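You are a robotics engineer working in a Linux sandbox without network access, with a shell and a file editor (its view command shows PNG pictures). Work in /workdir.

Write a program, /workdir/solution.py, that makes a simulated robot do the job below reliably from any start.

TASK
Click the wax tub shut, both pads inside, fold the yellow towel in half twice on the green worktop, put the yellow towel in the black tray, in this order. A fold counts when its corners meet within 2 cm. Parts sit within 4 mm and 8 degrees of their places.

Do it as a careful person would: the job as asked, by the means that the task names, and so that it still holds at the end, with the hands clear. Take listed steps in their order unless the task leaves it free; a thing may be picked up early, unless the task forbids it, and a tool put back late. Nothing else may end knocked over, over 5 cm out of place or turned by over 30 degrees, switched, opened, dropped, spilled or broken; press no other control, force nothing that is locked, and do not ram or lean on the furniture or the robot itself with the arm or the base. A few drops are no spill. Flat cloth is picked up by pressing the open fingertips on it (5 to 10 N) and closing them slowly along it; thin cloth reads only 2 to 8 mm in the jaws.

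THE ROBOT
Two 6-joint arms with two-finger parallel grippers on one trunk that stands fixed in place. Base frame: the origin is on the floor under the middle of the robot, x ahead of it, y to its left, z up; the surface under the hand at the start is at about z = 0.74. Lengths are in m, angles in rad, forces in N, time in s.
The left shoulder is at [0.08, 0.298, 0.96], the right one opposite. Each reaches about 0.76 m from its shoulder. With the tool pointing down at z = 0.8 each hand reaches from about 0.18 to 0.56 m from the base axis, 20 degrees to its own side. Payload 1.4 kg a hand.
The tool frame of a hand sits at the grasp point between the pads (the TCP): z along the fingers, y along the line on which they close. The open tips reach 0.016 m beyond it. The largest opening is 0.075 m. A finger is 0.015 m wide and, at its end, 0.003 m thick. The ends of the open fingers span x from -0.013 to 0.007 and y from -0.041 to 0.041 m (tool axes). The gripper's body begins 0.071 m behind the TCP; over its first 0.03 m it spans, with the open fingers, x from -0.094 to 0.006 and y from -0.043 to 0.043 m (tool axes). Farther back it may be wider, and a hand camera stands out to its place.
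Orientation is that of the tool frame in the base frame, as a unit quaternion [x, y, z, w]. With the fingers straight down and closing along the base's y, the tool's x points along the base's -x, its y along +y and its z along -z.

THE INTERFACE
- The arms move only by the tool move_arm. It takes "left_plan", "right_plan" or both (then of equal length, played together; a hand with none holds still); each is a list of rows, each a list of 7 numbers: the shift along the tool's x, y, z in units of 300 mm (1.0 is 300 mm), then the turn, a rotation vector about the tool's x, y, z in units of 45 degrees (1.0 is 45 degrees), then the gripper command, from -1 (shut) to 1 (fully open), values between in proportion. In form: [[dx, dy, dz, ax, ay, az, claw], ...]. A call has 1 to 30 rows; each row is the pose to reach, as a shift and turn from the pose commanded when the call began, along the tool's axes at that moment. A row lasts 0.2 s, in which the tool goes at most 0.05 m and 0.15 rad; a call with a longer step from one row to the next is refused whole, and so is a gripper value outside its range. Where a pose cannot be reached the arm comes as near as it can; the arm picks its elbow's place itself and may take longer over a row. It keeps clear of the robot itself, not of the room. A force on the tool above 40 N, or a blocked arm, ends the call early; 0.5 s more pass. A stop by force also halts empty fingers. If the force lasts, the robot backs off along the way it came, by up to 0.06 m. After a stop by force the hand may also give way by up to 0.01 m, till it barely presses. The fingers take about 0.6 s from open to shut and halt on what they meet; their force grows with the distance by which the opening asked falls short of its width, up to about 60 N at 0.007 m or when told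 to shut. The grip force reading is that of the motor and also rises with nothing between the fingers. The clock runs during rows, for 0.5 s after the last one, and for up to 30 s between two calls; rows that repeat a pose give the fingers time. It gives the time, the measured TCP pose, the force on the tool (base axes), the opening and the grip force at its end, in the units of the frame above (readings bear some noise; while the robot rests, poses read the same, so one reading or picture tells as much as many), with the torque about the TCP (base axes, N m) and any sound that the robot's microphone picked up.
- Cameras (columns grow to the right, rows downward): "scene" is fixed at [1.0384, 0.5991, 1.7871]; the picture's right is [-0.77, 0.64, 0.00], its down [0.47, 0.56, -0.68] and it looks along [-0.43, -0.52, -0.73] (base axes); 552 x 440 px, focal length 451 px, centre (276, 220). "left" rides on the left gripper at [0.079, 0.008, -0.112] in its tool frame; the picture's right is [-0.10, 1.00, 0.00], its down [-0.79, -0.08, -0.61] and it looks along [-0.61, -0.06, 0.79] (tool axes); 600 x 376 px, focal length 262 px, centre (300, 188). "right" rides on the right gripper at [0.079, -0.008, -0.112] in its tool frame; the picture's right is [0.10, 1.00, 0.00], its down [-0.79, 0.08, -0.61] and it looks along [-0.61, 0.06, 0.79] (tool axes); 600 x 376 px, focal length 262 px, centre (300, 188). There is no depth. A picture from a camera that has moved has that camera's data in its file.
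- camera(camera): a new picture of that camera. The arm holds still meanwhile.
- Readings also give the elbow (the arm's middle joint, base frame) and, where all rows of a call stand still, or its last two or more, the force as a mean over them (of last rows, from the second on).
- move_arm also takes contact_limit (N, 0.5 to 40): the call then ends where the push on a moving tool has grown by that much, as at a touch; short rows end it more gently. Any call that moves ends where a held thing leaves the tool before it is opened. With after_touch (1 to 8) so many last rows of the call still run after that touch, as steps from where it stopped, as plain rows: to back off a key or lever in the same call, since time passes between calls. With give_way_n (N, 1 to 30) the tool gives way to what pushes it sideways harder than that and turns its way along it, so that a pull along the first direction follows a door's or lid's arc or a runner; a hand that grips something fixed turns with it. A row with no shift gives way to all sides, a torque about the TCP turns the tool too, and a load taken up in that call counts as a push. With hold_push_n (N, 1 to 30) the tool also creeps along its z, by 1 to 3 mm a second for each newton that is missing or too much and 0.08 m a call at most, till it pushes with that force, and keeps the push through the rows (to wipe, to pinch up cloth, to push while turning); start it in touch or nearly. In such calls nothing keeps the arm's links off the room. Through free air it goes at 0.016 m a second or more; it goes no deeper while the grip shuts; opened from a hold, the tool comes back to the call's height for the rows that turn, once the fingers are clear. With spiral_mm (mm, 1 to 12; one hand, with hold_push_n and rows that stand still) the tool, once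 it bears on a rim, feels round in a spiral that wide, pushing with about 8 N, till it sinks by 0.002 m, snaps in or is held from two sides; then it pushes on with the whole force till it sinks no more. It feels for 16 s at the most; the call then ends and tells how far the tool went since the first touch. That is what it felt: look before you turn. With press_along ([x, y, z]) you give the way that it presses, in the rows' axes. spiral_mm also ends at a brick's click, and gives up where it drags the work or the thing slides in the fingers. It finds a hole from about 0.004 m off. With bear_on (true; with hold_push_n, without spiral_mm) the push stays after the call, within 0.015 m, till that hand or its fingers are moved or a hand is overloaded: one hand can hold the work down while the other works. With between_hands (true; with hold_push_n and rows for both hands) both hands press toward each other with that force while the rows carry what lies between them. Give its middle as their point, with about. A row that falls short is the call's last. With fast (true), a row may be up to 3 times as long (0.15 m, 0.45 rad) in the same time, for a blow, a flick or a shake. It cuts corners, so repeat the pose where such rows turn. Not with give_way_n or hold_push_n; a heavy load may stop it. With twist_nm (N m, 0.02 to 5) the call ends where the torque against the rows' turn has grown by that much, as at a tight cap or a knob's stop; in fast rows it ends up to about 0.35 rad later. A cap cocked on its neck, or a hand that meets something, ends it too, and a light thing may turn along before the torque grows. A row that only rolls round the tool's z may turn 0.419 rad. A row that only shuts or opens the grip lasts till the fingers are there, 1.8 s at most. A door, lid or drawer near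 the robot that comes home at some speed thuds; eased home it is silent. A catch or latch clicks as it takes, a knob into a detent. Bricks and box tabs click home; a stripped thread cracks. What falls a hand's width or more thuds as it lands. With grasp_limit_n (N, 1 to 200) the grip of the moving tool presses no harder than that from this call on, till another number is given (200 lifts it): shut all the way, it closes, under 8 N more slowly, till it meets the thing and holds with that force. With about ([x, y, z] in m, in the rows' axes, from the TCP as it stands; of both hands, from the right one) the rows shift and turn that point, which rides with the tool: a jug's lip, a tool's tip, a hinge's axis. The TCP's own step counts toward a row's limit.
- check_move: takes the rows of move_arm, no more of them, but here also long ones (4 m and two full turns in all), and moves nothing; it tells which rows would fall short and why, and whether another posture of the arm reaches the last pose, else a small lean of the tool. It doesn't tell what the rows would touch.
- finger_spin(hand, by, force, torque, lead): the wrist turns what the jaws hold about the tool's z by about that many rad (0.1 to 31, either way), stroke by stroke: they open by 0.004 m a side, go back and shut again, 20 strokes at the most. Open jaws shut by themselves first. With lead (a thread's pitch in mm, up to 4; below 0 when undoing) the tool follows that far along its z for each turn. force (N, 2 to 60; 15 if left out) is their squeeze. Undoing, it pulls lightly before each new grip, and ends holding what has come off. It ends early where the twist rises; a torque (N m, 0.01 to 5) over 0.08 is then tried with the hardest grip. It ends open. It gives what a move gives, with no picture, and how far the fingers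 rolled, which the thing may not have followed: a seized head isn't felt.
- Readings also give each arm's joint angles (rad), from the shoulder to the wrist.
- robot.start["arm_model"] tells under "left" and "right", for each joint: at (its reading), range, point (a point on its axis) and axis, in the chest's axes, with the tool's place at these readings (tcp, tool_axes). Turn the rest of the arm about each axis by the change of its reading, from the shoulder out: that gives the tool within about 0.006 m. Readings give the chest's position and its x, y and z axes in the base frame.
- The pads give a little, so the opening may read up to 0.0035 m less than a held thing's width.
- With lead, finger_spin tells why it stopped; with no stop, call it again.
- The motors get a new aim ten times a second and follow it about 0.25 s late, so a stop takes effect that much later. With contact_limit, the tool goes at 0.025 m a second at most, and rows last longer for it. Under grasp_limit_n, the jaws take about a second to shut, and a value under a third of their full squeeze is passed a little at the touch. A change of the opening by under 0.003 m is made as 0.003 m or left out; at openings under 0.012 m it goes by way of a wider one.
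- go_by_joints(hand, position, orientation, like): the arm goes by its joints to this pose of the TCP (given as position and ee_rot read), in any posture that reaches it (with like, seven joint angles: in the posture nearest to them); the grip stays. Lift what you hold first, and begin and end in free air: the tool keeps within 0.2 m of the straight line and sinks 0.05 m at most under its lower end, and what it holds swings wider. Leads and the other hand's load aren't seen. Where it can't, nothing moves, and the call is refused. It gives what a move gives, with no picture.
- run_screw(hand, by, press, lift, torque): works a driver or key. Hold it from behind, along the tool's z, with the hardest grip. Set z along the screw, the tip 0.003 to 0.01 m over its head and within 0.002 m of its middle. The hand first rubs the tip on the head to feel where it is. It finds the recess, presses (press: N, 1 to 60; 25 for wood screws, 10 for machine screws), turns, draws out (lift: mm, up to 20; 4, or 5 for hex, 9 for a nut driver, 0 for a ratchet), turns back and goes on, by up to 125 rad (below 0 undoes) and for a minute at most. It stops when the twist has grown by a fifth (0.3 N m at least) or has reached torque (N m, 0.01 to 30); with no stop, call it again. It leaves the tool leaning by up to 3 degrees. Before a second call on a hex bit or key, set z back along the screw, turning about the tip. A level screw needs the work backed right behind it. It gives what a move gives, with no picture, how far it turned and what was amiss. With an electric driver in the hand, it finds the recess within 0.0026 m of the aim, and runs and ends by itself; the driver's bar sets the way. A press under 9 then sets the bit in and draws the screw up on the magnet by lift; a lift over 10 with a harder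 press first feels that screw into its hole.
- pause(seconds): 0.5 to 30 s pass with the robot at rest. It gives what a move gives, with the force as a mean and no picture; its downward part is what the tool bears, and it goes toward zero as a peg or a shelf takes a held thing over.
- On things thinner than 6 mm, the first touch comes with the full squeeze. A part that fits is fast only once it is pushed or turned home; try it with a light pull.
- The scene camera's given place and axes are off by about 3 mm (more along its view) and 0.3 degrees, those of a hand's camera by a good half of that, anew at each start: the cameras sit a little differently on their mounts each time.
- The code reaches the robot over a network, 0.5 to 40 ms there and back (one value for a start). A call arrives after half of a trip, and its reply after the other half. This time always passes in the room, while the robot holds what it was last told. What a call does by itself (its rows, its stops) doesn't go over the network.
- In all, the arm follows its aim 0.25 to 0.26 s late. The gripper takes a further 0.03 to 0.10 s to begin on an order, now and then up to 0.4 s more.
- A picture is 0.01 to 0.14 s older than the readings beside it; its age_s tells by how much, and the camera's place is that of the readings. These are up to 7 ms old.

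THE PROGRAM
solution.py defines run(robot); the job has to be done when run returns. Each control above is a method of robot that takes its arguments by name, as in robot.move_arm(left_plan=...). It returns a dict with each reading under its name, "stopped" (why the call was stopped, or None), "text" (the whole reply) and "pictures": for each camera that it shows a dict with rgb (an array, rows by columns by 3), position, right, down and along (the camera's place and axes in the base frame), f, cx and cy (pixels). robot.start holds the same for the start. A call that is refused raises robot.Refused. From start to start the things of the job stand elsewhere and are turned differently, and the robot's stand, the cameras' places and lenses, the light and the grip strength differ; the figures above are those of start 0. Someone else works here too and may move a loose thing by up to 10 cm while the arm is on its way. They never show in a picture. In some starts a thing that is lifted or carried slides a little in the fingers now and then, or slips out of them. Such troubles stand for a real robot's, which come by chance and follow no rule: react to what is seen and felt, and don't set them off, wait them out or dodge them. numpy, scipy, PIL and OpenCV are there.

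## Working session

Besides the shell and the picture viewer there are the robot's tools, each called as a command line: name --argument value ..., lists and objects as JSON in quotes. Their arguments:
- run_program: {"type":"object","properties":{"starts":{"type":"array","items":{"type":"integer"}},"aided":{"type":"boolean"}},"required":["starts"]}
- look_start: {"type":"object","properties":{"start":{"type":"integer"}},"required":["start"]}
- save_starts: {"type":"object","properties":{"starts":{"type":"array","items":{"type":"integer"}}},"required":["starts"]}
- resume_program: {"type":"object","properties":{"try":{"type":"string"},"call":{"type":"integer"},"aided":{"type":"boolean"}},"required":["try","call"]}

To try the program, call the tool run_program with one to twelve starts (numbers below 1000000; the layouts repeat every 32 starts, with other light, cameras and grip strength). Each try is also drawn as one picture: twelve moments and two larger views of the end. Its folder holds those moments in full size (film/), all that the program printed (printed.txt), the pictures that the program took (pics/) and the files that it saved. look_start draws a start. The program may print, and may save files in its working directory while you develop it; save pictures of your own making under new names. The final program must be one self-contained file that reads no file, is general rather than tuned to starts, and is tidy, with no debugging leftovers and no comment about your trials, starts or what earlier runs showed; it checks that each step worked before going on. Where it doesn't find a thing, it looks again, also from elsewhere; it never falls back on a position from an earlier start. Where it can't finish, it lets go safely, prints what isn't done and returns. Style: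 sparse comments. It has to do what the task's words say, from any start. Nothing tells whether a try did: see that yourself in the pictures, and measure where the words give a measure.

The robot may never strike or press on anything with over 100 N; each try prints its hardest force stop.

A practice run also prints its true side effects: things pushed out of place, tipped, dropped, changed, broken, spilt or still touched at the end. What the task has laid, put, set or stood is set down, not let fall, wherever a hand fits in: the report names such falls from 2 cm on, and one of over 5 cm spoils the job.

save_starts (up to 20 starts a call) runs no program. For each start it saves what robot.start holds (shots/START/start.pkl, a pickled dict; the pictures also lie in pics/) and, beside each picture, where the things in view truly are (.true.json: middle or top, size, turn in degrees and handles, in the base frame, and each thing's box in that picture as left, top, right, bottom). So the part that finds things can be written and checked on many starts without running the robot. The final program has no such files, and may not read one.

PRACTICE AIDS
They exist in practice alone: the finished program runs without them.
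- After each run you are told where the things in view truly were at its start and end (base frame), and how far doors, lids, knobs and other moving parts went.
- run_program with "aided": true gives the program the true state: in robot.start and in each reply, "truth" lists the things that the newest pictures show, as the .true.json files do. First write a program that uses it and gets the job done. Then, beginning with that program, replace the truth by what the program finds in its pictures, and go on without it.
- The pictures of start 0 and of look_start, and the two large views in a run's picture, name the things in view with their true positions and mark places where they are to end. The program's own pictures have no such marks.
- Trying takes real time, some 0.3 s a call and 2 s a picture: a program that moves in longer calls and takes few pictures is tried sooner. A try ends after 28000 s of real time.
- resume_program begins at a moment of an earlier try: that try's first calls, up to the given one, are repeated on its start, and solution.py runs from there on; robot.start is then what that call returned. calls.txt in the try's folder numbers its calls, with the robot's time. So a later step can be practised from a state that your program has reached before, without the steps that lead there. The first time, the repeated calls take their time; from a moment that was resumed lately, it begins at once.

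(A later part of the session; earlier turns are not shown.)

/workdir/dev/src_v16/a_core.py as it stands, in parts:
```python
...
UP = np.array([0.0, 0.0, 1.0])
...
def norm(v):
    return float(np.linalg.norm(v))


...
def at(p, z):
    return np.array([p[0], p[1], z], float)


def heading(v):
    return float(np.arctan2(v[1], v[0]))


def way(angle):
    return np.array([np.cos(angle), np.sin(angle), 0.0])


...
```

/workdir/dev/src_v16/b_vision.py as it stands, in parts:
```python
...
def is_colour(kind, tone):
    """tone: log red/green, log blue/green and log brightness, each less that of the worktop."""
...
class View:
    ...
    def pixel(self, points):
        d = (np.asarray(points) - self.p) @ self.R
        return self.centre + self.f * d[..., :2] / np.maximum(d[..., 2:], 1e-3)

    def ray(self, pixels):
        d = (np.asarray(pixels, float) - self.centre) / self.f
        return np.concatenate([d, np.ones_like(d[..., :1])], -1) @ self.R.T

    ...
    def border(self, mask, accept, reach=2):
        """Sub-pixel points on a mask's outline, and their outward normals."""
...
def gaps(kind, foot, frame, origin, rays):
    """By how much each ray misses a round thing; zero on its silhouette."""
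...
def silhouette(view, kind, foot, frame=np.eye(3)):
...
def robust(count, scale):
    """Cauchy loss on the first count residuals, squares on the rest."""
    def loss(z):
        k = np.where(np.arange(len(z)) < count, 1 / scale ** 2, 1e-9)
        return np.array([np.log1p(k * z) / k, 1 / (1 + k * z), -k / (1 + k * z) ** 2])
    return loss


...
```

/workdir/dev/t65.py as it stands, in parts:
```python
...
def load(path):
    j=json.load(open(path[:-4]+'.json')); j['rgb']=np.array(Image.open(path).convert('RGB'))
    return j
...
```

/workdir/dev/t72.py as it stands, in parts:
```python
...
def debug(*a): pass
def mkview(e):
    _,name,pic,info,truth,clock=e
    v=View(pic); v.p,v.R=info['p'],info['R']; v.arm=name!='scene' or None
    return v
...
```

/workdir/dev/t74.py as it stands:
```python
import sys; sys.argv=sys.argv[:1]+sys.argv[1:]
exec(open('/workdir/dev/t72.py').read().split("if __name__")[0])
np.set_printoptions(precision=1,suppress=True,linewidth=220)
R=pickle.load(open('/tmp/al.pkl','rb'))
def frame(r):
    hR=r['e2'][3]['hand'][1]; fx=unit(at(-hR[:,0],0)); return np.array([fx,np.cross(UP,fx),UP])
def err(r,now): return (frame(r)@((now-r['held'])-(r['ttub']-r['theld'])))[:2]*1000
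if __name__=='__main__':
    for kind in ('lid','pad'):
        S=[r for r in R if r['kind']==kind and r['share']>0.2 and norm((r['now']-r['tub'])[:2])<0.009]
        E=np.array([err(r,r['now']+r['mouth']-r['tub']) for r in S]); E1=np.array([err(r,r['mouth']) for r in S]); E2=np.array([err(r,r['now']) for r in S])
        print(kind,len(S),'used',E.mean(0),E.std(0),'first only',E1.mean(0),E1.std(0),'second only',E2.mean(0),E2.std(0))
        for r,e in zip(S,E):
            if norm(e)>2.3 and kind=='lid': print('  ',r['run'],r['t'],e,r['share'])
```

View /tmp/z.png

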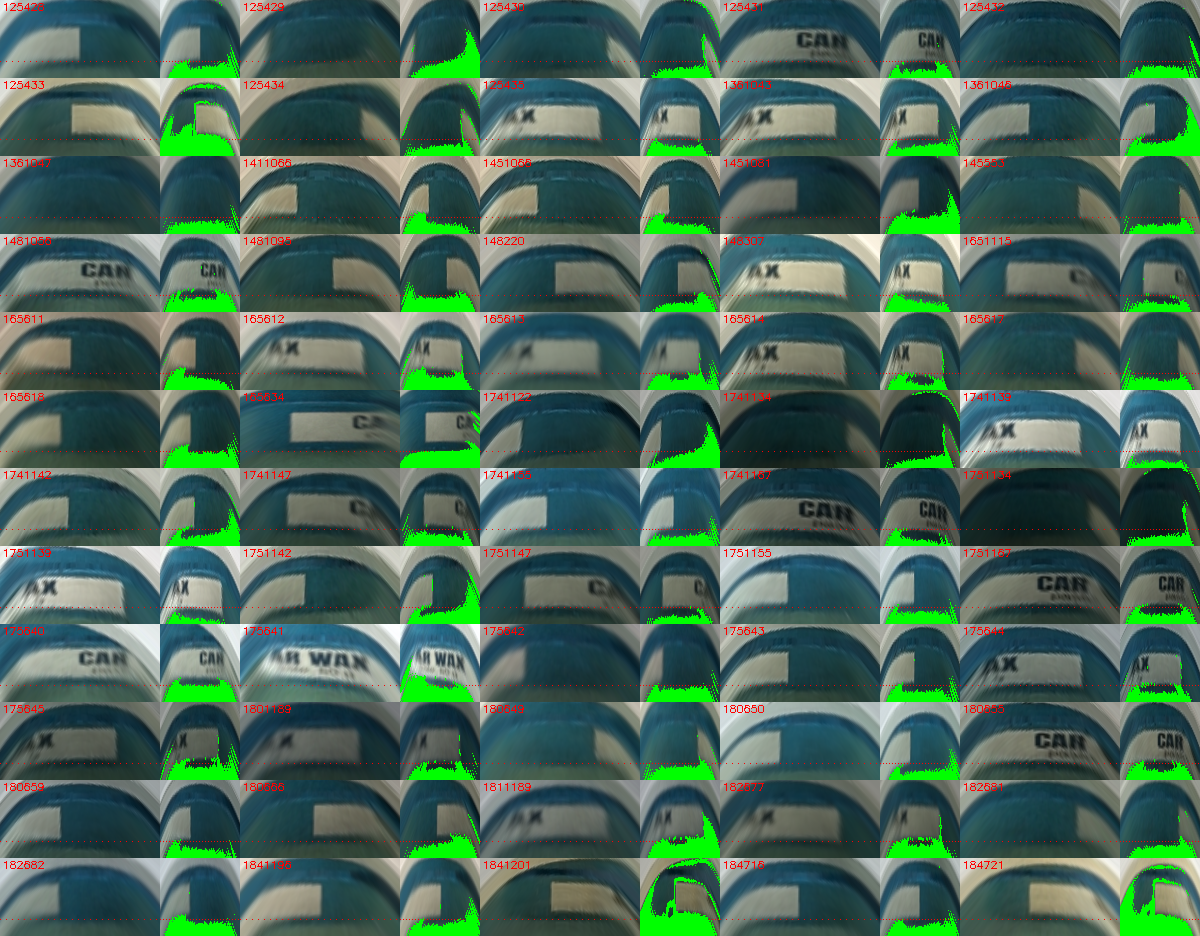

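```bash
cd /workdir && cat > dev/t76.py <<'E'
exec(open('/workdir/dev/t74.py').read().split("\nif __name__")[0])
np.set_printoptions(precision=2)
seen=set()
for r in R:
    if r['kind']!='lid' or r['run'] in seen or r['share']<0.2: continue
    seen.add(r['run'])
    if int(r['run'][:3])<175 and r['run'][-3:] not in ('433','376','139','018'): continue
    v=mkview(r['e2']); foot=at(r['held']+r['ttub']-r['theld'],r['now'][2])
    a=heading(v.p-foot); ang=a+np.radians(np.linspace(-40,40,40))
    def T(z,rad=0.027):
        uv=v.pixel(np.array([foot+way(t)*rad+UP*z for t in ang])).astype(np.float32)
        t=cv2.remap(v.tone.astype(np.float32),uv[None,:,0],uv[None,:,1],cv2.INTER_LINEAR)[0]
        return t
    body=T(0.02); lab=body[:,2]>np.median(T(0,0.031)[:,2])+0.35
    f=lambda t:np.median(t,0) if len(t) else np.zeros(3)
    print(r['run'].ljust(14),v.green,'label',f(body[lab]),'body',f(body[~lab]),'base',f(T(0.0025)),'out2',f(T(0,0.030)),'out8',f(T(0,0.036)))
E
python3 dev/t76.py
```

```text
113_start1018  [-0.31 -0.15  4.76] label [0.26 0.07 0.03] body [-0.05  0.25 -0.59] base [-0.64  0.34 -0.84] out2 [-0.06  0.04 -0.58] out8 [-0.02  0.01 -0.37]
115_start376   [-0.26 -0.22  4.79] label [ 0.25  0.08 -0.04] body [ 0.1   0.19 -0.61] base [ 0.25  0.08 -0.22] out2 [-0.01  0.05 -0.65] out8 [ 0.    0.01 -0.47]
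117_start376   [-0.27 -0.22  4.82] label [ 0.31 -0.   -0.07] body [ 0.17  0.16 -0.81] base [ 0.14  0.11 -0.45] out2 [ 0.    0.02 -0.63] out8 [ 0.01  0.01 -0.46]
125_start433   [-0.3  -0.17  4.96] label [ 0.32 -0.05  0.14] body [-0.18  0.14 -0.53] base [-0.05  0.08 -0.64] out2 [ 0.02  0.02 -0.46] out8 [ 0.02  0.   -0.27]
174_start1139  [-0.32 -0.19  4.92] label [0.32 0.1  0.31] body [ 0.17  0.21 -0.35] base [0.23 0.16 0.13] out2 [-0.02  0.06 -0.27] out8 [ 0.01  0.01 -0.11]
175_start1134  [-0.3  -0.23  4.41] label [0. 0. 0.] body [-0.5   0.24 -0.65] base [-0.42  0.21 -0.79] out2 [ 0.02  0.04 -0.59] out8 [ 0.02  0.02 -0.4 ]
175_start1139  [-0.32 -0.19  4.93] label [0.32 0.1  0.32] body [ 0.17  0.23 -0.43] base [0.28 0.14 0.25] out2 [-0.05  0.1  -0.24] out8 [ 0.01  0.01 -0.11]
175_start1142  [-0.3  -0.2   4.86] label [0.26 0.06 0.14] body [-0.39  0.23 -0.57] base [-0.29  0.15 -0.61] out2 [ 0.01  0.03 -0.27] out8 [ 0.    0.01 -0.15]
175_start1147  [-0.35 -0.2   4.59] label [0.31 0.07 0.23] body [ 0.23  0.14 -0.23] base [ 0.23  0.12 -0.04] out2 [ 0.    0.06 -0.33] out8 [ 0.01  0.01 -0.16]
175_start1155  [-0.38 -0.15  4.96] label [0.31 0.09 0.22] body [-0.39  0.28 -0.51] base [-0.29  0.23 -0.56] out2 [ 0.02  0.03 -0.29] out8 [ 0.01  0.02 -0.16]
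175_start1167  [-0.3  -0.2   4.72] label [0.27 0.07 0.08] body [ 0.18  0.16 -0.71] base [ 0.03  0.18 -0.55] out2 [ 0.02  0.04 -0.53] out8 [ 0.02  0.02 -0.31]
175_start640   [-0.35 -0.17  4.88] label [0.3  0.09 0.33] body [0.28 0.11 0.09] base [-0.1   0.18 -0.36] out2 [ 0.02  0.02 -0.2 ] out8 [ 0.    0.01 -0.06]
175_start641   [-0.31 -0.15  5.09] label [0.28 0.09 0.23] body [ 0.24  0.12 -0.08] base [-0.1   0.17 -0.31] out2 [-0.    0.01 -0.22] out8 [-0.01 -0.   -0.06]
175_start642   [-0.31 -0.16  4.78] label [0.27 0.11 0.08] body [-0.41  0.28 -0.6 ] base [-0.28  0.22 -0.68] out2 [ 0.03  0.03 -0.43] out8 [ 0.02  0.02 -0.26]
175_start643   [-0.32 -0.21  4.83] label [0.29 0.07 0.15] body [-0.4   0.25 -0.61] base [-0.31  0.2  -0.69] out2 [ 0.    0.02 -0.45] out8 [ 0.    0.01 -0.27]
175_start644   [-0.38 -0.14  4.78] label [0.3  0.06 0.06] body [ 0.17  0.14 -0.5 ] base [ 0.17  0.12 -0.25] out2 [ 0.01  0.03 -0.38] out8 [ 0.01  0.01 -0.24]
175_start645   [-0.32 -0.18  4.81] label [ 0.27  0.07 -0.19] body [ 0.16  0.14 -0.64] base [-0.01  0.15 -0.74] out2 [-0.02  0.02 -0.64] out8 [-0.02  0.01 -0.44]
180_start1189  [-0.35 -0.13  4.59] label [0.3  0.06 0.03] body [ 0.23  0.14 -0.32] base [ 0.17  0.12 -0.37] out2 [ 0.01  0.04 -0.47] out8 [ 0.   -0.   -0.29]
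180_start649   [-0.3  -0.23  4.83] label [0. 0. 0.] body [-0.38  0.28 -0.36] base [-0.28  0.23 -0.47] out2 [ 0.01  0.02 -0.2 ] out8 [ 0.    0.01 -0.08]
180_start650   [-0.37 -0.15  5.07] label [0.3  0.06 0.05] body [-0.43  0.27 -0.57] base [-0.34  0.24 -0.66] out2 [-0.01  0.05 -0.46] out8 [-0.    0.01 -0.28]
180_start655   [-0.33 -0.21  4.68] label [0.31 0.07 0.2 ] body [ 0.2   0.17 -0.64] base [ 0.13  0.15 -0.3 ] out2 [ 0.04  0.04 -0.38] out8 [ 0.04  0.02 -0.24]
180_start659   [-0.37 -0.15  4.67] label [0.32 0.08 0.26] body [-0.38  0.28 -0.52] base [-0.3   0.23 -0.6 ] out2 [ 0.02  0.05 -0.3 ] out8 [ 0.02  0.02 -0.16]
180_start666   [-0.29 -0.21  4.8 ] label [ 0.29  0.08 -0.02] body [-0.17  0.24 -0.45] base [-0.12  0.21 -0.68] out2 [ 0.02  0.02 -0.43] out8 [ 0.01  0.01 -0.29]
181_start1189  [-0.35 -0.13  4.73] label [0.3  0.06 0.08] body [ 0.29  0.07 -0.02] base [ 0.1   0.13 -0.44] out2 [ 0.03  0.02 -0.35] out8 [ 0.02  0.   -0.23]
182_start677   [-0.32 -0.2   4.66] label [0.29 0.07 0.05] body [ 0.26  0.09 -0.14] base [ 0.11  0.13 -0.38] out2 [-0.    0.02 -0.4 ] out8 [-0.01  0.   -0.25]
182_start681   [-0.34 -0.21  4.82] label [0. 0. 0.] body [-0.4   0.28 -0.57] base [-0.35  0.24 -0.65] out2 [-0.    0.02 -0.42] out8 [-0.01  0.   -0.29]
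182_start682   [-0.36 -0.12  4.85] label [0.26 0.06 0.13] body [-0.42  0.27 -0.62] base [-0.33  0.22 -0.66] out2 [ 0.01  0.02 -0.36] out8 [ 0.01  0.01 -0.21]
184_start1196  [-0.26 -0.22  4.99] label [0.29 0.08 0.11] body [-0.35  0.23 -0.63] base [-0.06  0.16 -0.54] out2 [ 0.03  0.04 -0.36] out8 [ 0.02  0.02 -0.19]
184_start1201  [-0.29 -0.19  4.81] label [ 0.33 -0.07  0.  ] body [-0.18  0.13 -0.55] base [-0.09  0.08 -0.71] out2 [ 0.04  0.02 -0.45] out8 [ 0.03  0.01 -0.28]
184_start716   [-0.36 -0.17  4.78] label [0.31 0.08 0.23] body [-0.32  0.21 -0.55] base [-0.15  0.15 -0.46] out2 [ 0.05  0.05 -0.25] out8 [ 0.03  0.03 -0.1 ]
184_start721   [-0.28 -0.18  5.01] label [ 0.33 -0.06  0.07] body [-0.19  0.12 -0.57] base [ 0.02  0.06 -0.65] out2 [ 0.02  0.02 -0.42] out8 [ 0.02  0.01 -0.24]
```

```bash
cd /workdir && cat > dev/t77.py <<'E'
exec(open('/workdir/dev/t74.py').read().split("\nif __name__")[0])
np.set_printoptions(precision=2)
G=lambda t:is_colour('green',t)|is_colour('towel',t)
bl=lambda t:t[...,1]-t[...,0]
old=lambda i,o:G(o)&~G(i)&~is_colour('pad',i)
ACC={
 'old':old,
 'blue.1':lambda i,o:G(o)&(bl(i)-bl(o)>0.1)&(bl(i)>0.1),
 'blue.15':lambda i,o:G(o)&(bl(i)-bl(o)>0.15)&(bl(i)>0.15),
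 'blue.1+lab':lambda i,o:G(o)&(((bl(i)-bl(o)>0.1)&(bl(i)>0.1))|(old(i,o)&(o[...,2]>-0.3))),
 'old-dark':lambda i,o:old(i,o)&((bl(i)>0)|(o[...,2]>-0.3)),
 'old-lab':lambda i,o:old(i,o)&(bl(i)>0),
}
def fit(view,foot,accept,reach):
    guess=foot; share=0; kind='tub'; frame=np.eye(3)
    for reach in (reach, reach // 2, 2):
        mask = silhouette(view, kind, foot, frame)
        rays = view.ray(view.border(mask, accept, reach)[0])
        if len(rays) < 12: return foot, 0.0
        pixel = norm(foot - view.p) / view.f
        def misfit(x): return np.r_[gaps(kind, x, frame, view.p, rays) / pixel, (x - guess) @ frame[:, 2] / 1e-4]
        f = least_squares(misfit, foot, loss=robust(len(rays), reach / 4), x_scale=1e-3)
        foot = f.x
        share = (np.abs(f.fun[:-1]) < 1.2).sum() / (3.2 * np.sqrt(mask.sum()))
    return foot, share
OUT=[]
for r in R:
    if norm((r['held']+r['ttub']-r['theld']-r['mouth'])[:2])>0.012: continue
    v1,v2=mkview(r['e1']),mkview(r['e2'])
    o=dict(run=r['run'],t=r['t'],kind=r['kind'],first=err(r,r['mouth']),tilt=np.arccos(-r['e2'][3]['hand'][1][2,2]))
    for k,a in ACC.items():
        tub,s1=fit(v1,r['mouth'],a,4); now,s=fit(v2,tub,a,6)
        o[k]=(err(r,now+r['mouth']-tub),err(r,now),s,norm(now-tub))
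    OUT.append(o)
pickle.dump(OUT,open('/tmp/al2.pkl','wb'))
E
time python3 dev/t77.py; cat > dev/t78.py <<'E'
import pickle,numpy as np
np.set_printoptions(precision=2,suppress=True,linewidth=200)
O=pickle.load(open('/tmp/al2.pkl','rb'))
for kind in ('lid','pad'):
    S=[o for o in O if o['kind']==kind]
    cnt={}
    for o in S: cnt[o['run']]=cnt.get(o['run'],0)+1
    w=np.array([1/cnt[o['run']] for o in S])
    def st(E):
        E=np.array(E); m=np.average(E,0,w); return '%s %s >2.3: %.1f%% >3: %.1f%%'%(m,np.sqrt(np.average((E-m)**2,0,w)),100*np.average(np.linalg.norm(E-m,axis=1)>2.3,0,w),100*np.average(np.linalg.norm(E-m,axis=1)>3,0,w))
    print(kind,len(S),'first',st([o['first'] for o in S]))
    for k in [k for k in S[0] if isinstance(S[0][k],tuple)]:
        ok=lambda o:o[k][2]>0.15 and o[k][3]<0.009
        print(' ',k.ljust(11),'share',np.percentile([o[k][2] for o in S],[0,5,25,50]),'used',st([o[k][0] if ok(o) else o['first'] for o in S]),'| second',st([o[k][1] if ok(o) else o['first'] for o in S]),'| blend',st([0.7*o[k][0]+0.3*o['first'] if ok(o) else o['first'] for o in S]))
E
python3 dev/t78.py
```

```text
lid 154 first [-0.24  0.19] [1.47 0.93] >2.3: 9.6% >3: 5.7%
  old         share [0.16 0.29 0.36 0.39] used [-0.48  0.14] [1.06 0.62] >2.3: 4.0% >3: 1.1% | second [-0.83  0.11] [1.04 0.62] >2.3: 3.2% >3: 2.0% | blend [-0.41  0.16] [0.94 0.51] >2.3: 1.9% >3: 0.5%
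  blue.1      share [0.   0.24 0.31 0.35] used [-0.73  0.2 ] [0.98 0.54] >2.3: 1.2% >3: 0.9% | second [-1.28  0.19] [0.98 0.56] >2.3: 1.2% >3: 0.9% | blend [-0.58  0.2 ] [0.96 0.5 ] >2.3: 1.9% >3: 0.9%
  blue.15     share [0.   0.21 0.29 0.33] used [-0.7   0.19] [1.   0.54] >2.3: 1.4% >3: 1.2% | second [-1.24  0.18] [1.01 0.55] >2.3: 1.4% >3: 1.2% | blend [-0.56  0.19] [0.98 0.49] >2.3: 2.1% >3: 1.2%
  blue.1+lab  share [0.1  0.27 0.37 0.4 ] used [-0.8   0.17] [1.02 0.54] >2.3: 1.2% >3: 0.9% | second [-1.26  0.15] [1.01 0.56] >2.3: 1.2% >3: 0.9% | blend [-0.63  0.18] [0.99 0.48] >2.3: 2.1% >3: 0.9%
  old-dark    share [0.11 0.19 0.36 0.39] used [-0.8   0.17] [1.05 0.54] >2.3: 1.5% >3: 1.3% | second [-1.24  0.14] [1.04 0.56] >2.3: 1.5% >3: 1.3% | blend [-0.63  0.18] [1.02 0.49] >2.3: 2.2% >3: 1.2%
  old-lab     share [0.   0.15 0.3  0.34] used [-0.76  0.21] [1.02 0.55] >2.3: 1.6% >3: 1.3% | second [-1.27  0.2 ] [1.02 0.56] >2.3: 1.6% >3: 1.2% | blend [-0.6  0.2] [1.  0.5] >2.3: 2.5% >3: 1.3%
pad 210 first [-0.09  0.21] [1.59 0.91] >2.3: 10.5% >3: 8.0%
  old         share [0.15 0.45 0.53 0.58] used [-0.67  0.26] [1.38 0.55] >2.3: 6.3% >3: 2.0% | second [-0.9   0.19] [1.28 0.56] >2.3: 5.2% >3: 2.0% | blend [-0.5   0.25] [1.3  0.54] >2.3: 3.0% >3: 1.0%
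  blue.1      share [0.15 0.47 0.52 0.55] used [-0.78  0.3 ] [1.35 0.55] >2.3: 4.5% >3: 2.5% | second [-1.16  0.25] [1.27 0.54] >2.3: 4.5% >3: 2.5% | blend [-0.57  0.28] [1.29 0.54] >2.3: 4.0% >3: 1.5%
  blue.15     share [0.16 0.45 0.51 0.54] used [-0.77  0.3 ] [1.34 0.55] >2.3: 5.0% >3: 2.5% | second [-1.14  0.24] [1.27 0.54] >2.3: 4.5% >3: 2.5% | blend [-0.57  0.27] [1.29 0.54] >2.3: 4.0% >3: 1.5%
  blue.1+lab  share [0.1  0.5  0.56 0.59] used [-0.83  0.28] [1.36 0.55] >2.3: 4.5% >3: 2.5% | second [-1.14  0.22] [1.27 0.55] >2.3: 4.5% >3: 2.5% | blend [-0.6   0.26] [1.31 0.54] >2.3: 4.0% >3: 1.5%
  old-dark    share [0.11 0.47 0.54 0.59] used [-0.85  0.28] [1.36 0.54] >2.3: 4.5% >3: 2.5% | second [-1.14  0.22] [1.26 0.55] >2.3: 4.5% >3: 2.5% | blend [-0.62  0.26] [1.31 0.54] >2.3: 4.0% >3: 1.5%
  old-lab     share [0.15 0.44 0.51 0.54] used [-0.82  0.31] [1.34 0.55] >2.3: 4.5% >3: 2.5% | second [-1.16  0.25] [1.27 0.54] >2.3: 4.5% >3: 2.5% | blend [-0.6   0.28] [1.3  0.54] >2.3: 4.0% >3: 1.5%
real	1m9.311s
user	1m8.297s
sys	0m3.150s
```

```bash
cd /workdir && cat > dev/t79.py <<'E'
import pickle,numpy as np
np.set_printoptions(precision=1,suppress=True,linewidth=250)
O=pickle.load(open('/tmp/al2.pkl','rb'))
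S=[o for o in O if o['kind']=='lid']
for o in S:
    es=[o['old'][0]-[-.4,.15],o['blue.1'][0]-[-.7,.2],o['blue.1+lab'][0]-[-.7,.2]]
    if max(np.linalg.norm(e) for e in es)>1.9 or o['run'].startswith('184'):
        print(o['run'].ljust(14),o['t'],'tilt %.2f'%o['tilt'],'first',o['first'],*['| %s %s %.2f %.1f'%(k,o[k][0],o[k][2],o[k][3]*1000) for k in ('old','blue.1','blue.1+lab')])
E
python3 dev/t79.py
cat > dev/t80.py <<'E'
import glob,re,numpy as np
np.set_printoptions(precision=1,suppress=True,linewidth=250)
rows=[]
for d in sorted(glob.glob('/workdir/runs/*_*')):
    try: T=open(d+'/debug.txt').read()
    except: continue
    for m in re.finditer(r'GAP before lid est \[(.*?)\] true \[(.*?)\].*\n(?:.*\n){0,3}?.*GAP after lid est \[(.*?)\] true \[(.*?)\] tilt (\d+)/(\d+) arc \[(.*?)\].*\n(?:.*\n){0,4}?.*GAP end lid est \[(.*?)\] true \[(.*?)\]',T):
        v=[np.array(x.split(),float) for x in m.groups()]
        rows.append((v[8][2],d[14:],v[0],v[1],v[2],v[3],v[6],v[8]))
for r in sorted(rows,key=lambda r:r[0]): print(*r[1:])
E
python3 dev/t80.py
```

```text
113_start1018  138.8 tilt 0.40 first [-3.2  0.2] | old [-3.  0.] 0.57 0.3 | blue.1 [-3.   0.1] 0.48 0.2 | blue.1+lab [-3.  0.] 0.57 0.3
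114_start1016  136.6 tilt 0.02 first [5.9 1.6] | old [ 0.3 -0.7] 0.36 6.0 | blue.1 [6.3 2. ] 0.07 0.5 | blue.1+lab [6.1 2.2] 0.12 0.6
115_start376   140.7 tilt 0.04 first [7.  1.4] | old [3.6 3. ] 0.16 3.7 | blue.1 [5.7 0.1] 0.04 1.8 | blue.1+lab [6.  4.3] 0.10 3.0
115_start376   293.4 tilt 0.06 first [ 6.4 -1.3] | old [7.4 2. ] 0.24 3.5 | blue.1 [ 6.4 -1.3] 0.00 0.0 | blue.1+lab [8.4 1.9] 0.23 3.7
118_start358   165.5 tilt 0.01 first [-0.7 -1.7] | old [1.4 1.2] 0.37 3.6 | blue.1 [-0.6  0.9] 0.37 2.6 | blue.1+lab [-0.7  1. ] 0.42 2.7
118_start440   138.5 tilt 0.01 first [1.9 0.2] | old [ 1.2 -0.9] 0.40 1.3 | blue.1 [-0.8 -0.2] 0.26 2.7 | blue.1+lab [-0.8 -0.2] 0.31 2.7
125_start433   131.1 tilt 0.00 first [-4.1  0.3] | old [ 1.5 -1.7] 0.32 6.0 | blue.1 [-0.7 -0.3] 0.32 3.5 | blue.1+lab [-0.7 -0.3] 0.39 3.5
136_start1046  141.3 tilt 0.01 first [1.7 0.3] | old [1.6 0.6] 0.47 0.3 | blue.1 [1.7 0.7] 0.39 0.4 | blue.1+lab [1.7 0.7] 0.48 0.4
165_start613   88.0 tilt 0.01 first [-0.2 -1.4] | old [ 1.4 -0.8] 0.35 1.7 | blue.1 [-0.9 -0.4] 0.32 1.2 | blue.1+lab [-0.9 -0.5] 0.37 1.1
165_start634   63.6 tilt 0.42 first [0.7 0.5] | old [1.2 0.8] 0.62 0.6 | blue.1 [1.2 0.8] 0.52 0.6 | blue.1+lab [1.2 0.8] 0.63 0.6
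174_start1139  158.1 tilt 0.01 first [-0.3 -0.5] | old [-2.4 -0.2] 0.44 2.0 | blue.1 [-1.7 -0.1] 0.43 1.4 | blue.1+lab [-2.4 -0.3] 0.47 2.1
175_start1139  156.2 tilt 0.01 first [ 0.4 -1.2] | old [-2.5 -0.6] 0.42 2.9 | blue.1 [-1.9 -0.5] 0.43 2.4 | blue.1+lab [-2.6 -0.6] 0.46 3.0
181_start1189  270.7 tilt 0.03 first [0.3 1.3] | old [1.7 0.8] 0.34 1.5 | blue.1 [-0.8  0.9] 0.26 1.2 | blue.1+lab [-0.8  0.7] 0.35 1.2
184_start1196  144.1 tilt 0.01 first [-0.4 -0. ] | old [-0.5  0.2] 0.39 0.3 | blue.1 [-0.5  0.3] 0.35 0.4 | blue.1+lab [-0.6  0.3] 0.43 0.4
184_start1201  130.2 tilt 0.02 first [-2.5  0.1] | old [-0.6 -0.8] 0.30 2.1 | blue.1 [-0.1 -0.9] 0.31 2.6 | blue.1+lab [-0.1 -0.9] 0.35 2.6
184_start716   121.9 tilt 0.01 first [-0.8 -0.3] | old [-1.2  0.3] 0.38 0.8 | blue.1 [-1.2  0.4] 0.33 0.8 | blue.1+lab [-1.3  0.3] 0.39 0.8
184_start721   126.8 tilt 0.01 first [-3.6 -0.1] | old [ 1.8 -2.6] 0.33 6.0 | blue.1 [-0.5 -1.1] 0.30 3.3 | blue.1+lab [-0.4 -1.1] 0.33 3.3
184_start721   181.4 tilt 0.02 first [-3.2  0.9] | old [ 2.1 -1.5] 0.29 5.9 | blue.1 [-0.2 -0.3] 0.32 3.3 | blue.1+lab [-0.1 -0.2] 0.35 3.3
184_start721   233.3 tilt 0.00 first [-3.7  1.4] | old [ 1.4 -0.7] 0.30 5.5 | blue.1 [-0.8  0.3] 0.30 3.1 | blue.1+lab [-0.7  0.3] 0.36 3.1
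184_start721   286.3 tilt 0.00 first [-3.   0.2] | old [ 2.8 -1.7] 0.30 6.1 | blue.1 [ 0.  -0.3] 0.29 3.1 | blue.1+lab [ 0.  -0.3] 0.35 3.1
184_start721   343.6 tilt 0.01 first [-2.9  0.8] | old [ 1.9 -0.2] 0.28 5.0 | blue.1 [-0.2  0. ] 0.26 2.8 | blue.1+lab [-0.2  0.1] 0.34 2.8
184_start721   349.3 tilt 0.01 first [-2.1  0.8] | old [2.7 0.1] 0.30 4.9 | blue.1 [0.2 1. ] 0.27 2.4 | blue.1+lab [0.2 1.1] 0.33 2.4
184_start721   406.2 tilt 0.01 first [-4.1  0.9] | old [ 1.3 -1.2] 0.30 5.8 | blue.1 [-0.7  0.2] 0.31 3.5 | blue.1+lab [-0.6  0.4] 0.35 3.6
184_start721   459.8 tilt 0.02 first [-3.9 -0. ] | old [ 1.5 -2.5] 0.36 6.0 | blue.1 [-0.7 -1.3] 0.35 3.4 | blue.1+lab [-0.7 -1.3] 0.40 3.5
184_start721   517.5 tilt 0.02 first [-2.4  1.1] | old [ 2.6 -1.5] 0.32 5.7 | blue.1 [ 0.3 -0.1] 0.33 3.0 | blue.1+lab [ 0.3 -0.1] 0.39 3.0
184_start721   581.9 tilt 0.00 first [-3.   0.6] | old [ 2.  -1.1] 0.28 5.2 | blue.1 [-0.3 -0. ] 0.29 2.7 | blue.1+lab [-0.2  0.1] 0.35 2.8
184_start721   647.6 tilt 0.01 first [-0.2  0. ] | old [ 1.8 -2. ] 0.29 2.8 | blue.1 [-1.2 -0.4] 0.22 1.1 | blue.1+lab [-1.  -0.3] 0.26 0.9
174_start1139 [1.2 1.4 7. ] [-0.   1.4  7.5] [-0.5 -1.1 -0.6] [-2.1 -0.7  0.5] [-0.2 -0.3] [  0.    0.  -11.5]
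175_start1139 [1.1 1.8 7.2] [-0.   1.4  8.5] [-0.4 -0.2 -1.8] [-1.4 -0.  -0.5] [-0.2 -0.3] [ -0.7   0.7 -10.5]
175_start1147 [ 2.4 -0.2  7. ] [2.  0.4 7.5] [-0.8 -0.2 -0.9] [-1.  -0.2 -0.5] [-0.4 -0. ] [  0.    0.  -10.5]
175_start641 [0.4 2.1 6.3] [2.5 1.9 5.5] [-0.   0.5  0.1] [ 2.8  0.5 -0.5] [-0.1 -0.3] [  0.    0.  -10.5]
180_start1189 [2.9 0.  6.7] [5.  0.9 4.5] [-3.2  0.  -2.3] [-1.   0.  -4.5] [-0.6  0. ] [  0.    0.  -10.5]
182_start682 [3.5 0.1 5.9] [3.6 0.4 4.5] [-0.8  0.2 -1.3] [ 0.   0.  -2.5] [-0.7  0. ] [  0.    0.  -10.5]
174_start1134 [ 0.  -0.9  5.1] [-0.5 -1.3  6.5] [-0.7  1.4 -1.8] [-1.3  0.5 -0.5] [-0.1  0.4] [ 0.   0.  -9.5]
174_start1155 [ 2.6 -0.6  6.8] [0.9 0.3 6.5] [-1.1 -0.6 -1.1] [-1.3  0.6 -0.5] [-0.5  0. ] [ 0.9  0.3 -9.5]
174_start1167 [4.1 0.2 6.8] [2.2 0.  6.5] [-0.4  0.2 -0.9] [ 0.   0.  -1.5] [-0.7  0. ] [ 0.9  0.5 -9.5]
175_start1155 [ 1.1 -0.1  5. ] [ 1.3 -0.6  4.5] [-1.7 -0.2  0.1] [-0.9 -0.3  0.5] [-0.5 -0. ] [ 0.   0.  -9.5]
175_start1167 [ 3.5 -0.4  6.9] [3.1 0.5 7.5] [-1.5 -0.4 -0.7] [-0.9 -0.5 -0.5] [-0.7  0. ] [ 0.   0.  -9.5]
175_start642 [ 2.5 -0.3  6.9] [ 3.2 -0.1  5.5] [-1.6 -0.3 -1.5] [ 0.   0.  -2.5] [-0.5 -0. ] [ 0.   0.  -9.5]
180_start666 [ 2.9 -0.2  4.9] [ 3.  -0.   4.5] [-2.1  0.3 -2.3] [ 0.   0.  -2.5] [-0.7  0. ] [ 0.   0.  -9.5]
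181_start1189 [ 4.9  0.1 15.7] [ 7.1  1.7 14.5] [-4.5 -0.2 -0.1] [ 0.   1.  -1.5] [-0.5 -0. ] [ 0.   0.  -9.5]
182_start677 [ 3.4 -0.1  7.2] [5.  0.9 6.5] [-0.4  0.   1. ] [ 1.   1.  -0.5] [-0.6  0. ] [ 0.   0.  -9.5]
184_start1196 [3.7 0.4 6.6] [3.6 0.3 6.5] [-0.8  0.4 -0.1] [-0.4  1.4 -0.5] [-0.7  0. ] [ 0.5  0.9 -9.5]
174_start1147 [2.6 0.1 6.5] [1.  0.2 7.5] [-0.5  0.1 -0.9] [-1.  -0.2 -0.5] [-0.4 -0. ] [ 0.   0.  -8.5]
175_start1134 [ 0.4 -1.4  4.9] [ 1.3 -0.5  4.5] [-0.8  2.6 -6. ] [-0.4  0.9 -5.5] [-0.1  0.4] [ 0.4 -0.9 -8.5]
180_start649 [ 3.9 -0.5  8.5] [ 2.8 -1.1  7.5] [-0.7 -0.5 -1.2] [-0.4 -0.9 -1.5] [-0.5 -0. ] [ 0.   0.  -8.5]
180_start659 [3.7 0.1 7.8] [ 3.  -0.2  6.5] [-1.7  0.2 -1.7] [-1.   0.1 -2.5] [-0.6 -0. ] [ 0.   0.  -8.5]
182_start681 [3.7 0.2 6.2] [4.  0.8 5.5] [-1.4  0.1 -1.8] [-1.   0.  -3.5] [-0.7 -0. ] [ 0.   1.  -8.5]
174_start1122 [3.1 0.2 7. ] [2.6 1.2 7.5] [ 0.5  0.2 -0.3] [-0.6  1.3  0.5] [-0.4 -0. ] [ 0.3  0.9 -7.5]
175_start643 [2.9 0.5 7.9] [4.1 0.4 8.5] [-1.5  0.5 -1.8] [-0.3  0.9 -0.5] [-0.5 -0. ] [ 0.   0.  -7.5]
175_start644 [ 0.9 -0.1  5.1] [0.9 0.3 5.5] [-1.1 -0.1 -1.6] [-0.9 -0.3 -0.5] [-0.4 -0. ] [ 0.   0.  -7.5]
175_start645 [3.2 0.2 6.5] [5.  0.9 6.5] [-1.9  0.4 -1.5] [ 0.   1.  -1.5] [-0.6  0. ] [ 1.  -0.  -7.5]
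180_start650 [3.5 0.5 7.2] [3.1 0.8 6.5] [-0.7  0.5 -0.3] [-0.9  1.1 -0.5] [-0.6 -0. ] [ 0.   0.  -7.5]
180_start655 [ 3.7 -0.3  6.5] [ 2.7 -0.8  7.5] [-2.  -0.2 -1.3] [-0.9 -0.5 -0.5] [-0.7  0. ] [ 0.   0.  -7.5]
184_start716 [ 3.  -0.2  6.6] [ 3.1 -0.7  7.5] [-1.8 -0.  -0.6] [-1.4 -0.4 -0.5] [-0.6  0. ] [ 1.4  0.4 -7.5]
175_start1142 [ 3.7 -0.4  7.2] [ 4.2 -0.2  8.5] [-2.6 -0.3 -1.6] [-1.4  0.1 -0.5] [-0.6  0. ] [ 0.   0.  -6.5]
184_start1201 [-0.1 -2.1  6.4] [-0.3 -3.   7.5] [ 0.2  1.4 -3.5] [ 0.   0.  -2.5] [0.  0.3] [ 0.   0.  -6.5]
174_start1142 [2.  0.1 6.4] [1.4 0.1 7.5] [-1.4  0.1 -0.7] [-2.2  0.6  1.5] [-0.5  0. ] [-2.1 -0.9 -2.5]
175_start1147 [ 1.7 -0.3  6.9] [1.  0.2 7.5] [-1.7 -0.3 -0.1] [-2.  -0.4  0.5] [-0.4 -0. ] [ 0.   0.  -2.5]
184_start721 [-0.2 -1.6  9.7] [ 1.8 -2.1  9.5] [0.  1.5 0.6] [ 2.  -0.1  0.5] [0.  0.3] [-0.1 -1.  -2.5]
174_start1139 [1.  1.3 5.9] [-2.1  0.7  6.5] [-0.7 -0.9 -0.9] [-3.5 -0.7  0.5] [-0.2 -0.3] [-2.8 -0.  -1.5]
174_start1142 [ 3.1 -0.3  6.7] [ 0.8 -0.7  8.5] [-0.9 -0.2 -1.3] [-2.8 -0.2  0.5] [-0.5  0. ] [-2.8 -0.2 -1.5]
174_start1142 [ 2.1 -0.3  5.9] [ 0.8 -0.7  7.5] [-1.2 -0.2 -0.9] [-2.1 -0.8  0.5] [-0.5  0. ] [-0.7 -0.8 -1.5]
174_start1147 [ 3.1 -0.1  8. ] [ 2.2 -0.6  8.5] [-0.4 -0.1  0.3] [-2.  -0.4  0.5] [-0.4 -0. ] [-0.2  1.  -1.5]
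175_start640 [0.1 2.4 8.1] [3.3 2.7 8.5] [ 0.1 -0.4  0.6] [ 2.  -0.2  0.5] [ 0.  -0.3] [ 1.1  0.9 -1.5]
184_start721 [-0.3 -1.1  5.1] [ 1.8 -3.1  6.5] [-0.2  0.8 -0.6] [ 1.9 -1.2  0.5] [0.  0.3] [-1.1 -0.9 -1.5]
174_start1142 [ 1.9 -0.   7.3] [ 0.8 -0.7  9.5] [-2.3  0.  -1.5] [-2.8 -0.2  0.5] [-0.5  0. ] [-2.8 -0.2 -0.5]
175_start642 [ 4.4 -0.3  7.2] [ 5.  -0.7  5.5] [ 0.8 -0.3  0.2] [ 2.2  0.3 -0.5] [-0.5 -0. ] [ 2.2  0.3 -0.5]
184_start721 [-0.3 -1.6  6.6] [ 2.7 -3.2  7.5] [-0.4  0.4 -0.3] [ 2.8 -2.2  0.5] [0.  0.3] [ 1.9 -1.2 -0.5]
184_start721 [-0.4 -1.8  6.7] [ 2.7 -3.2  7.5] [-0.4 -1.6 -0. ] [ 1.7 -3.2  1.5] [0.  0.3] [ 0.7 -3.1 -0.5]
184_start721 [-0.2 -1.5  7.4] [ 1.8 -2.2  7.5] [-0.3 -0.2  0.1] [ 1.9 -1.2  1.5] [0.  0.3] [ 1.8 -2.2 -0.5]
184_start721 [ 0.2 -1.7  7.7] [ 2.8 -2.2  8.5] [0.3 0.5 0.6] [ 3.  -0.2  0.5] [0.  0.3] [ 1.9 -1.1 -0.5]
184_start721 [ 0.2 -0.9  4.7] [ 1.8 -2.1  4.5] [0.3 0.6 1.1] [ 2.9 -1.2  1.5] [0.  0.3] [ 0.8 -2.1 -0.5]
184_start721 [-0.3 -1.9  6.2] [ 1.8 -3.1  6.5] [-0.1  0.4 -0. ] [ 1.9 -1.2  1.5] [0.  0.3] [ 0.9 -1.1 -0.5]
184_start721 [-0.2 -2.3  7.9] [ 1.8 -3.1  8.5] [-0.1  0.4  0.3] [ 1.9 -1.1  1.5] [0.  0.3] [ 0.9 -1.1 -0.5]
184_start721 [-0.5 -2.7  8.5] [ 2.7 -4.2  7.5] [-0.5 -0.8  2.4] [ 1.8 -2.2  2.5] [0.  0.3] [ 0.8 -2.1  0.5]
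```

```bash
cd /workdir && python3 - <<'E'
s=open('dev/t77.py').read()
a=s.index("ACC={"); b=s.index("def fit(")
s=s[:a]+'''blue=lambda i,o:G(o)&(bl(i)>np.maximum(bl(o),0)+0.1)
ACC={'old':(old,6),'blue.1':(blue,6),'blue8':(blue,8),'blue.1+lab':(blue,12)}
'''+s[b:]
s=s.replace("for k,a in ACC.items()","for k,(a,reach) in ACC.items()").replace("fit(v2,tub,a,6)","fit(v2,tub,a,reach)").replace("if norm((r['held']","if r['kind']!='lid' and len(OUT)%3 and 0 or norm((r['held']")
open('dev/t77.py','w').write(s)
E
python3 dev/t77.py; python3 dev/t78.py; python3 dev/t79.py | grep -v 184_; python3 - <<'E'
import pickle,numpy as np
np.set_printoptions(precision=1,suppress=True,linewidth=250)
for o in pickle.load(open('/tmp/al2.pkl','rb')):
    k='blue.1+lab'
    if o[k][2]<0.26 or np.linalg.norm(o[k][0])>3: print(o['run'],o['t'],o['kind'],'%.2f'%o['tilt'],o['first'],'old',o['old'][0],'%.2f'%o['old'][2],'new',o[k][0],'%.2f %.1f'%(o[k][2],o[k][3]*1000))
E
```

```text
lid 154 first [-0.24  0.19] [1.47 0.93] >2.3: 9.6% >3: 5.7%
  old         share [0.16 0.29 0.36 0.39] used [-0.48  0.14] [1.06 0.62] >2.3: 4.0% >3: 1.1% | second [-0.83  0.11] [1.04 0.62] >2.3: 3.2% >3: 2.0% | blend [-0.41  0.16] [0.94 0.51] >2.3: 1.9% >3: 0.5%
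  blue.1      share [0.   0.24 0.31 0.35] used [-0.73  0.2 ] [0.98 0.54] >2.3: 1.2% >3: 0.9% | second [-1.28  0.19] [0.98 0.56] >2.3: 1.2% >3: 0.9% | blend [-0.58  0.2 ] [0.96 0.5 ] >2.3: 1.9% >3: 0.9%
  blue8       share [0.   0.25 0.31 0.35] used [-0.79  0.18] [0.78 0.54] >2.3: 0.5% >3: 0.2% | second [-1.34  0.18] [0.75 0.55] >2.3: 0.5% >3: 0.2% | blend [-0.62  0.19] [0.78 0.49] >2.3: 1.4% >3: 0.2%
  blue.1+lab  share [0.18 0.25 0.31 0.35] used [-0.8   0.18] [0.7  0.54] >2.3: 0.2% >3: 0.0% | second [-1.35  0.18] [0.65 0.55] >2.3: 0.2% >3: 0.0% | blend [-0.63  0.19] [0.7  0.48] >2.3: 1.4% >3: 0.0%
pad 210 first [-0.09  0.21] [1.59 0.91] >2.3: 10.5% >3: 8.0%
  old         share [0.15 0.45 0.53 0.58] used [-0.67  0.26] [1.38 0.55] >2.3: 6.3% >3: 2.0% | second [-0.9   0.19] [1.28 0.56] >2.3: 5.2% >3: 2.0% | blend [-0.5   0.25] [1.3  0.54] >2.3: 3.0% >3: 1.0%
  blue.1      share [0.15 0.47 0.52 0.55] used [-0.78  0.3 ] [1.35 0.55] >2.3: 4.5% >3: 2.5% | second [-1.16  0.25] [1.27 0.54] >2.3: 4.5% >3: 2.5% | blend [-0.57  0.28] [1.29 0.54] >2.3: 4.0% >3: 1.5%
  blue8       share [0.17 0.47 0.52 0.55] used [-0.78  0.3 ] [1.34 0.55] >2.3: 5.0% >3: 2.5% | second [-1.16  0.25] [1.27 0.54] >2.3: 4.5% >3: 2.5% | blend [-0.57  0.28] [1.29 0.54] >2.3: 4.0% >3: 1.5%
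  blue.1+lab  share [0.33 0.47 0.52 0.55] used [-0.78  0.3 ] [1.34 0.55] >2.3: 5.0% >3: 2.5% | second [-1.16  0.24] [1.27 0.54] >2.3: 4.5% >3: 2.5% | blend [-0.57  0.28] [1.29 0.54] >2.3: 4.0% >3: 1.5%
113_start1018  138.8 tilt 0.40 first [-3.2  0.2] | old [-3.  0.] 0.57 0.3 | blue.1 [-3.   0.1] 0.48 0.2 | blue.1+lab [-3.   0.1] 0.48 0.2
114_start1016  136.6 tilt 0.02 first [5.9 1.6] | old [ 0.3 -0.7] 0.36 6.0 | blue.1 [6.3 2. ] 0.07 0.5 | blue.1+lab [-1.9 -0.9] 0.34 8.2
115_start376   140.7 tilt 0.04 first [7.  1.4] | old [3.6 3. ] 0.16 3.7 | blue.1 [5.7 0.1] 0.04 1.8 | blue.1+lab [-0.9 -0.5] 0.25 8.1
115_start376   293.4 tilt 0.06 first [ 6.4 -1.3] | old [7.4 2. ] 0.24 3.5 | blue.1 [ 6.4 -1.3] 0.00 0.0 | blue.1+lab [-0.7 -0.8] 0.18 7.1
118_start358   165.5 tilt 0.01 first [-0.7 -1.7] | old [1.4 1.2] 0.37 3.6 | blue.1 [-0.6  0.9] 0.37 2.6 | blue.1+lab [-0.6  0.9] 0.37 2.6
118_start440   138.5 tilt 0.01 first [1.9 0.2] | old [ 1.2 -0.9] 0.40 1.3 | blue.1 [-0.8 -0.2] 0.26 2.7 | blue.1+lab [-0.8 -0.2] 0.26 2.7
125_start433   131.1 tilt 0.00 first [-4.1  0.3] | old [ 1.5 -1.7] 0.32 6.0 | blue.1 [-0.7 -0.3] 0.32 3.5 | blue.1+lab [-0.7 -0.4] 0.32 3.5
136_start1046  141.3 tilt 0.01 first [1.7 0.3] | old [1.6 0.6] 0.47 0.3 | blue.1 [1.7 0.7] 0.39 0.4 | blue.1+lab [1.7 0.7] 0.40 0.4
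165_start613   88.0 tilt 0.01 first [-0.2 -1.4] | old [ 1.4 -0.8] 0.35 1.7 | blue.1 [-0.9 -0.4] 0.32 1.2 | blue.1+lab [-0.9 -0.4] 0.32 1.2
165_start634   63.6 tilt 0.42 first [0.7 0.5] | old [1.2 0.8] 0.62 0.6 | blue.1 [1.2 0.8] 0.52 0.6 | blue.1+lab [1.2 0.8] 0.52 0.6
174_start1139  158.1 tilt 0.01 first [-0.3 -0.5] | old [-2.4 -0.2] 0.44 2.0 | blue.1 [-1.7 -0.1] 0.43 1.4 | blue.1+lab [-1.7 -0.1] 0.43 1.4
175_start1139  156.2 tilt 0.01 first [ 0.4 -1.2] | old [-2.5 -0.6] 0.42 2.9 | blue.1 [-1.9 -0.5] 0.43 2.4 | blue.1+lab [-1.9 -0.5] 0.43 2.4
181_start1189  270.7 tilt 0.03 first [0.3 1.3] | old [1.7 0.8] 0.34 1.5 | blue.1 [-0.8  0.9] 0.26 1.2 | blue.1+lab [-0.8  0.9] 0.26 1.2
111_start1016 36.0 pad 0.01 [ 5.3 -0.5] old [-2.7 -0.2] 0.33 new [-4.5 -0.7] 0.47 9.8
111_start1016 40.7 pad 0.02 [10.9  0.1] old [13.9 -1.7] 0.15 new [-7.5  1.2] 0.33 18.4
113_start1018 91.5 pad 0.40 [-5.5 -1.1] old [-7.8 -0.9] 0.58 new [-7.8 -0.9] 0.50 2.4
113_start354 184.0 lid 0.03 [-0.2  0.4] old [-0.1  0.1] 0.31 new [-0.1  0.1] 0.24 0.2
115_start359 176.1 lid 0.01 [-0.4  0.1] old [-0.6 -0.2] 0.30 new [-0.6 -0.4] 0.25 0.5
115_start371 164.8 lid 0.03 [ 1.2 -1. ] old [0.9 0.9] 0.34 new [0.9 1. ] 0.24 2.0
115_start376 140.7 lid 0.04 [7.  1.4] old [3.6 3. ] 0.16 new [-0.9 -0.5] 0.25 8.1
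115_start376 228.3 lid 0.04 [3.1 0.4] old [-1.5  0.6] 0.28 new [-0.6 -0.1] 0.19 3.7
115_start376 258.4 lid 0.04 [ 4.3 -0.1] old [-2.1 -0.4] 0.28 new [-1.4 -0.4] 0.20 5.7
115_start376 293.4 lid 0.06 [ 6.4 -1.3] old [7.4 2. ] 0.24 new [-0.7 -0.8] 0.18 7.1
117_start376 126.2 lid 0.02 [1.6 0.2] old [-0.2 -0.7] 0.32 new [-1.2 -0.4] 0.23 2.9
174_start1139 120.4 pad 0.25 [-1.8 -0.7] old [-3.2  1.2] 0.69 new [-3.2  1.2] 0.61 2.3
175_start1139 118.4 pad 0.25 [-2.1 -0.6] old [-3.3  0.8] 0.72 new [-3.3  0.8] 0.63 1.8
180_start659 79.3 pad 0.33 [-3.1  0.1] old [-3.1  0.2] 0.77 new [-3.1  0.2] 0.68 0.1
181_start1189 270.7 lid 0.03 [0.3 1.3] old [1.7 0.8] 0.34 new [-0.8  0.9] 0.26 1.2
184_start721 647.6 lid 0.01 [-0.2  0. ] old [ 1.8 -2. ] 0.29 new [-1.2 -0.4] 0.21 1.1
```

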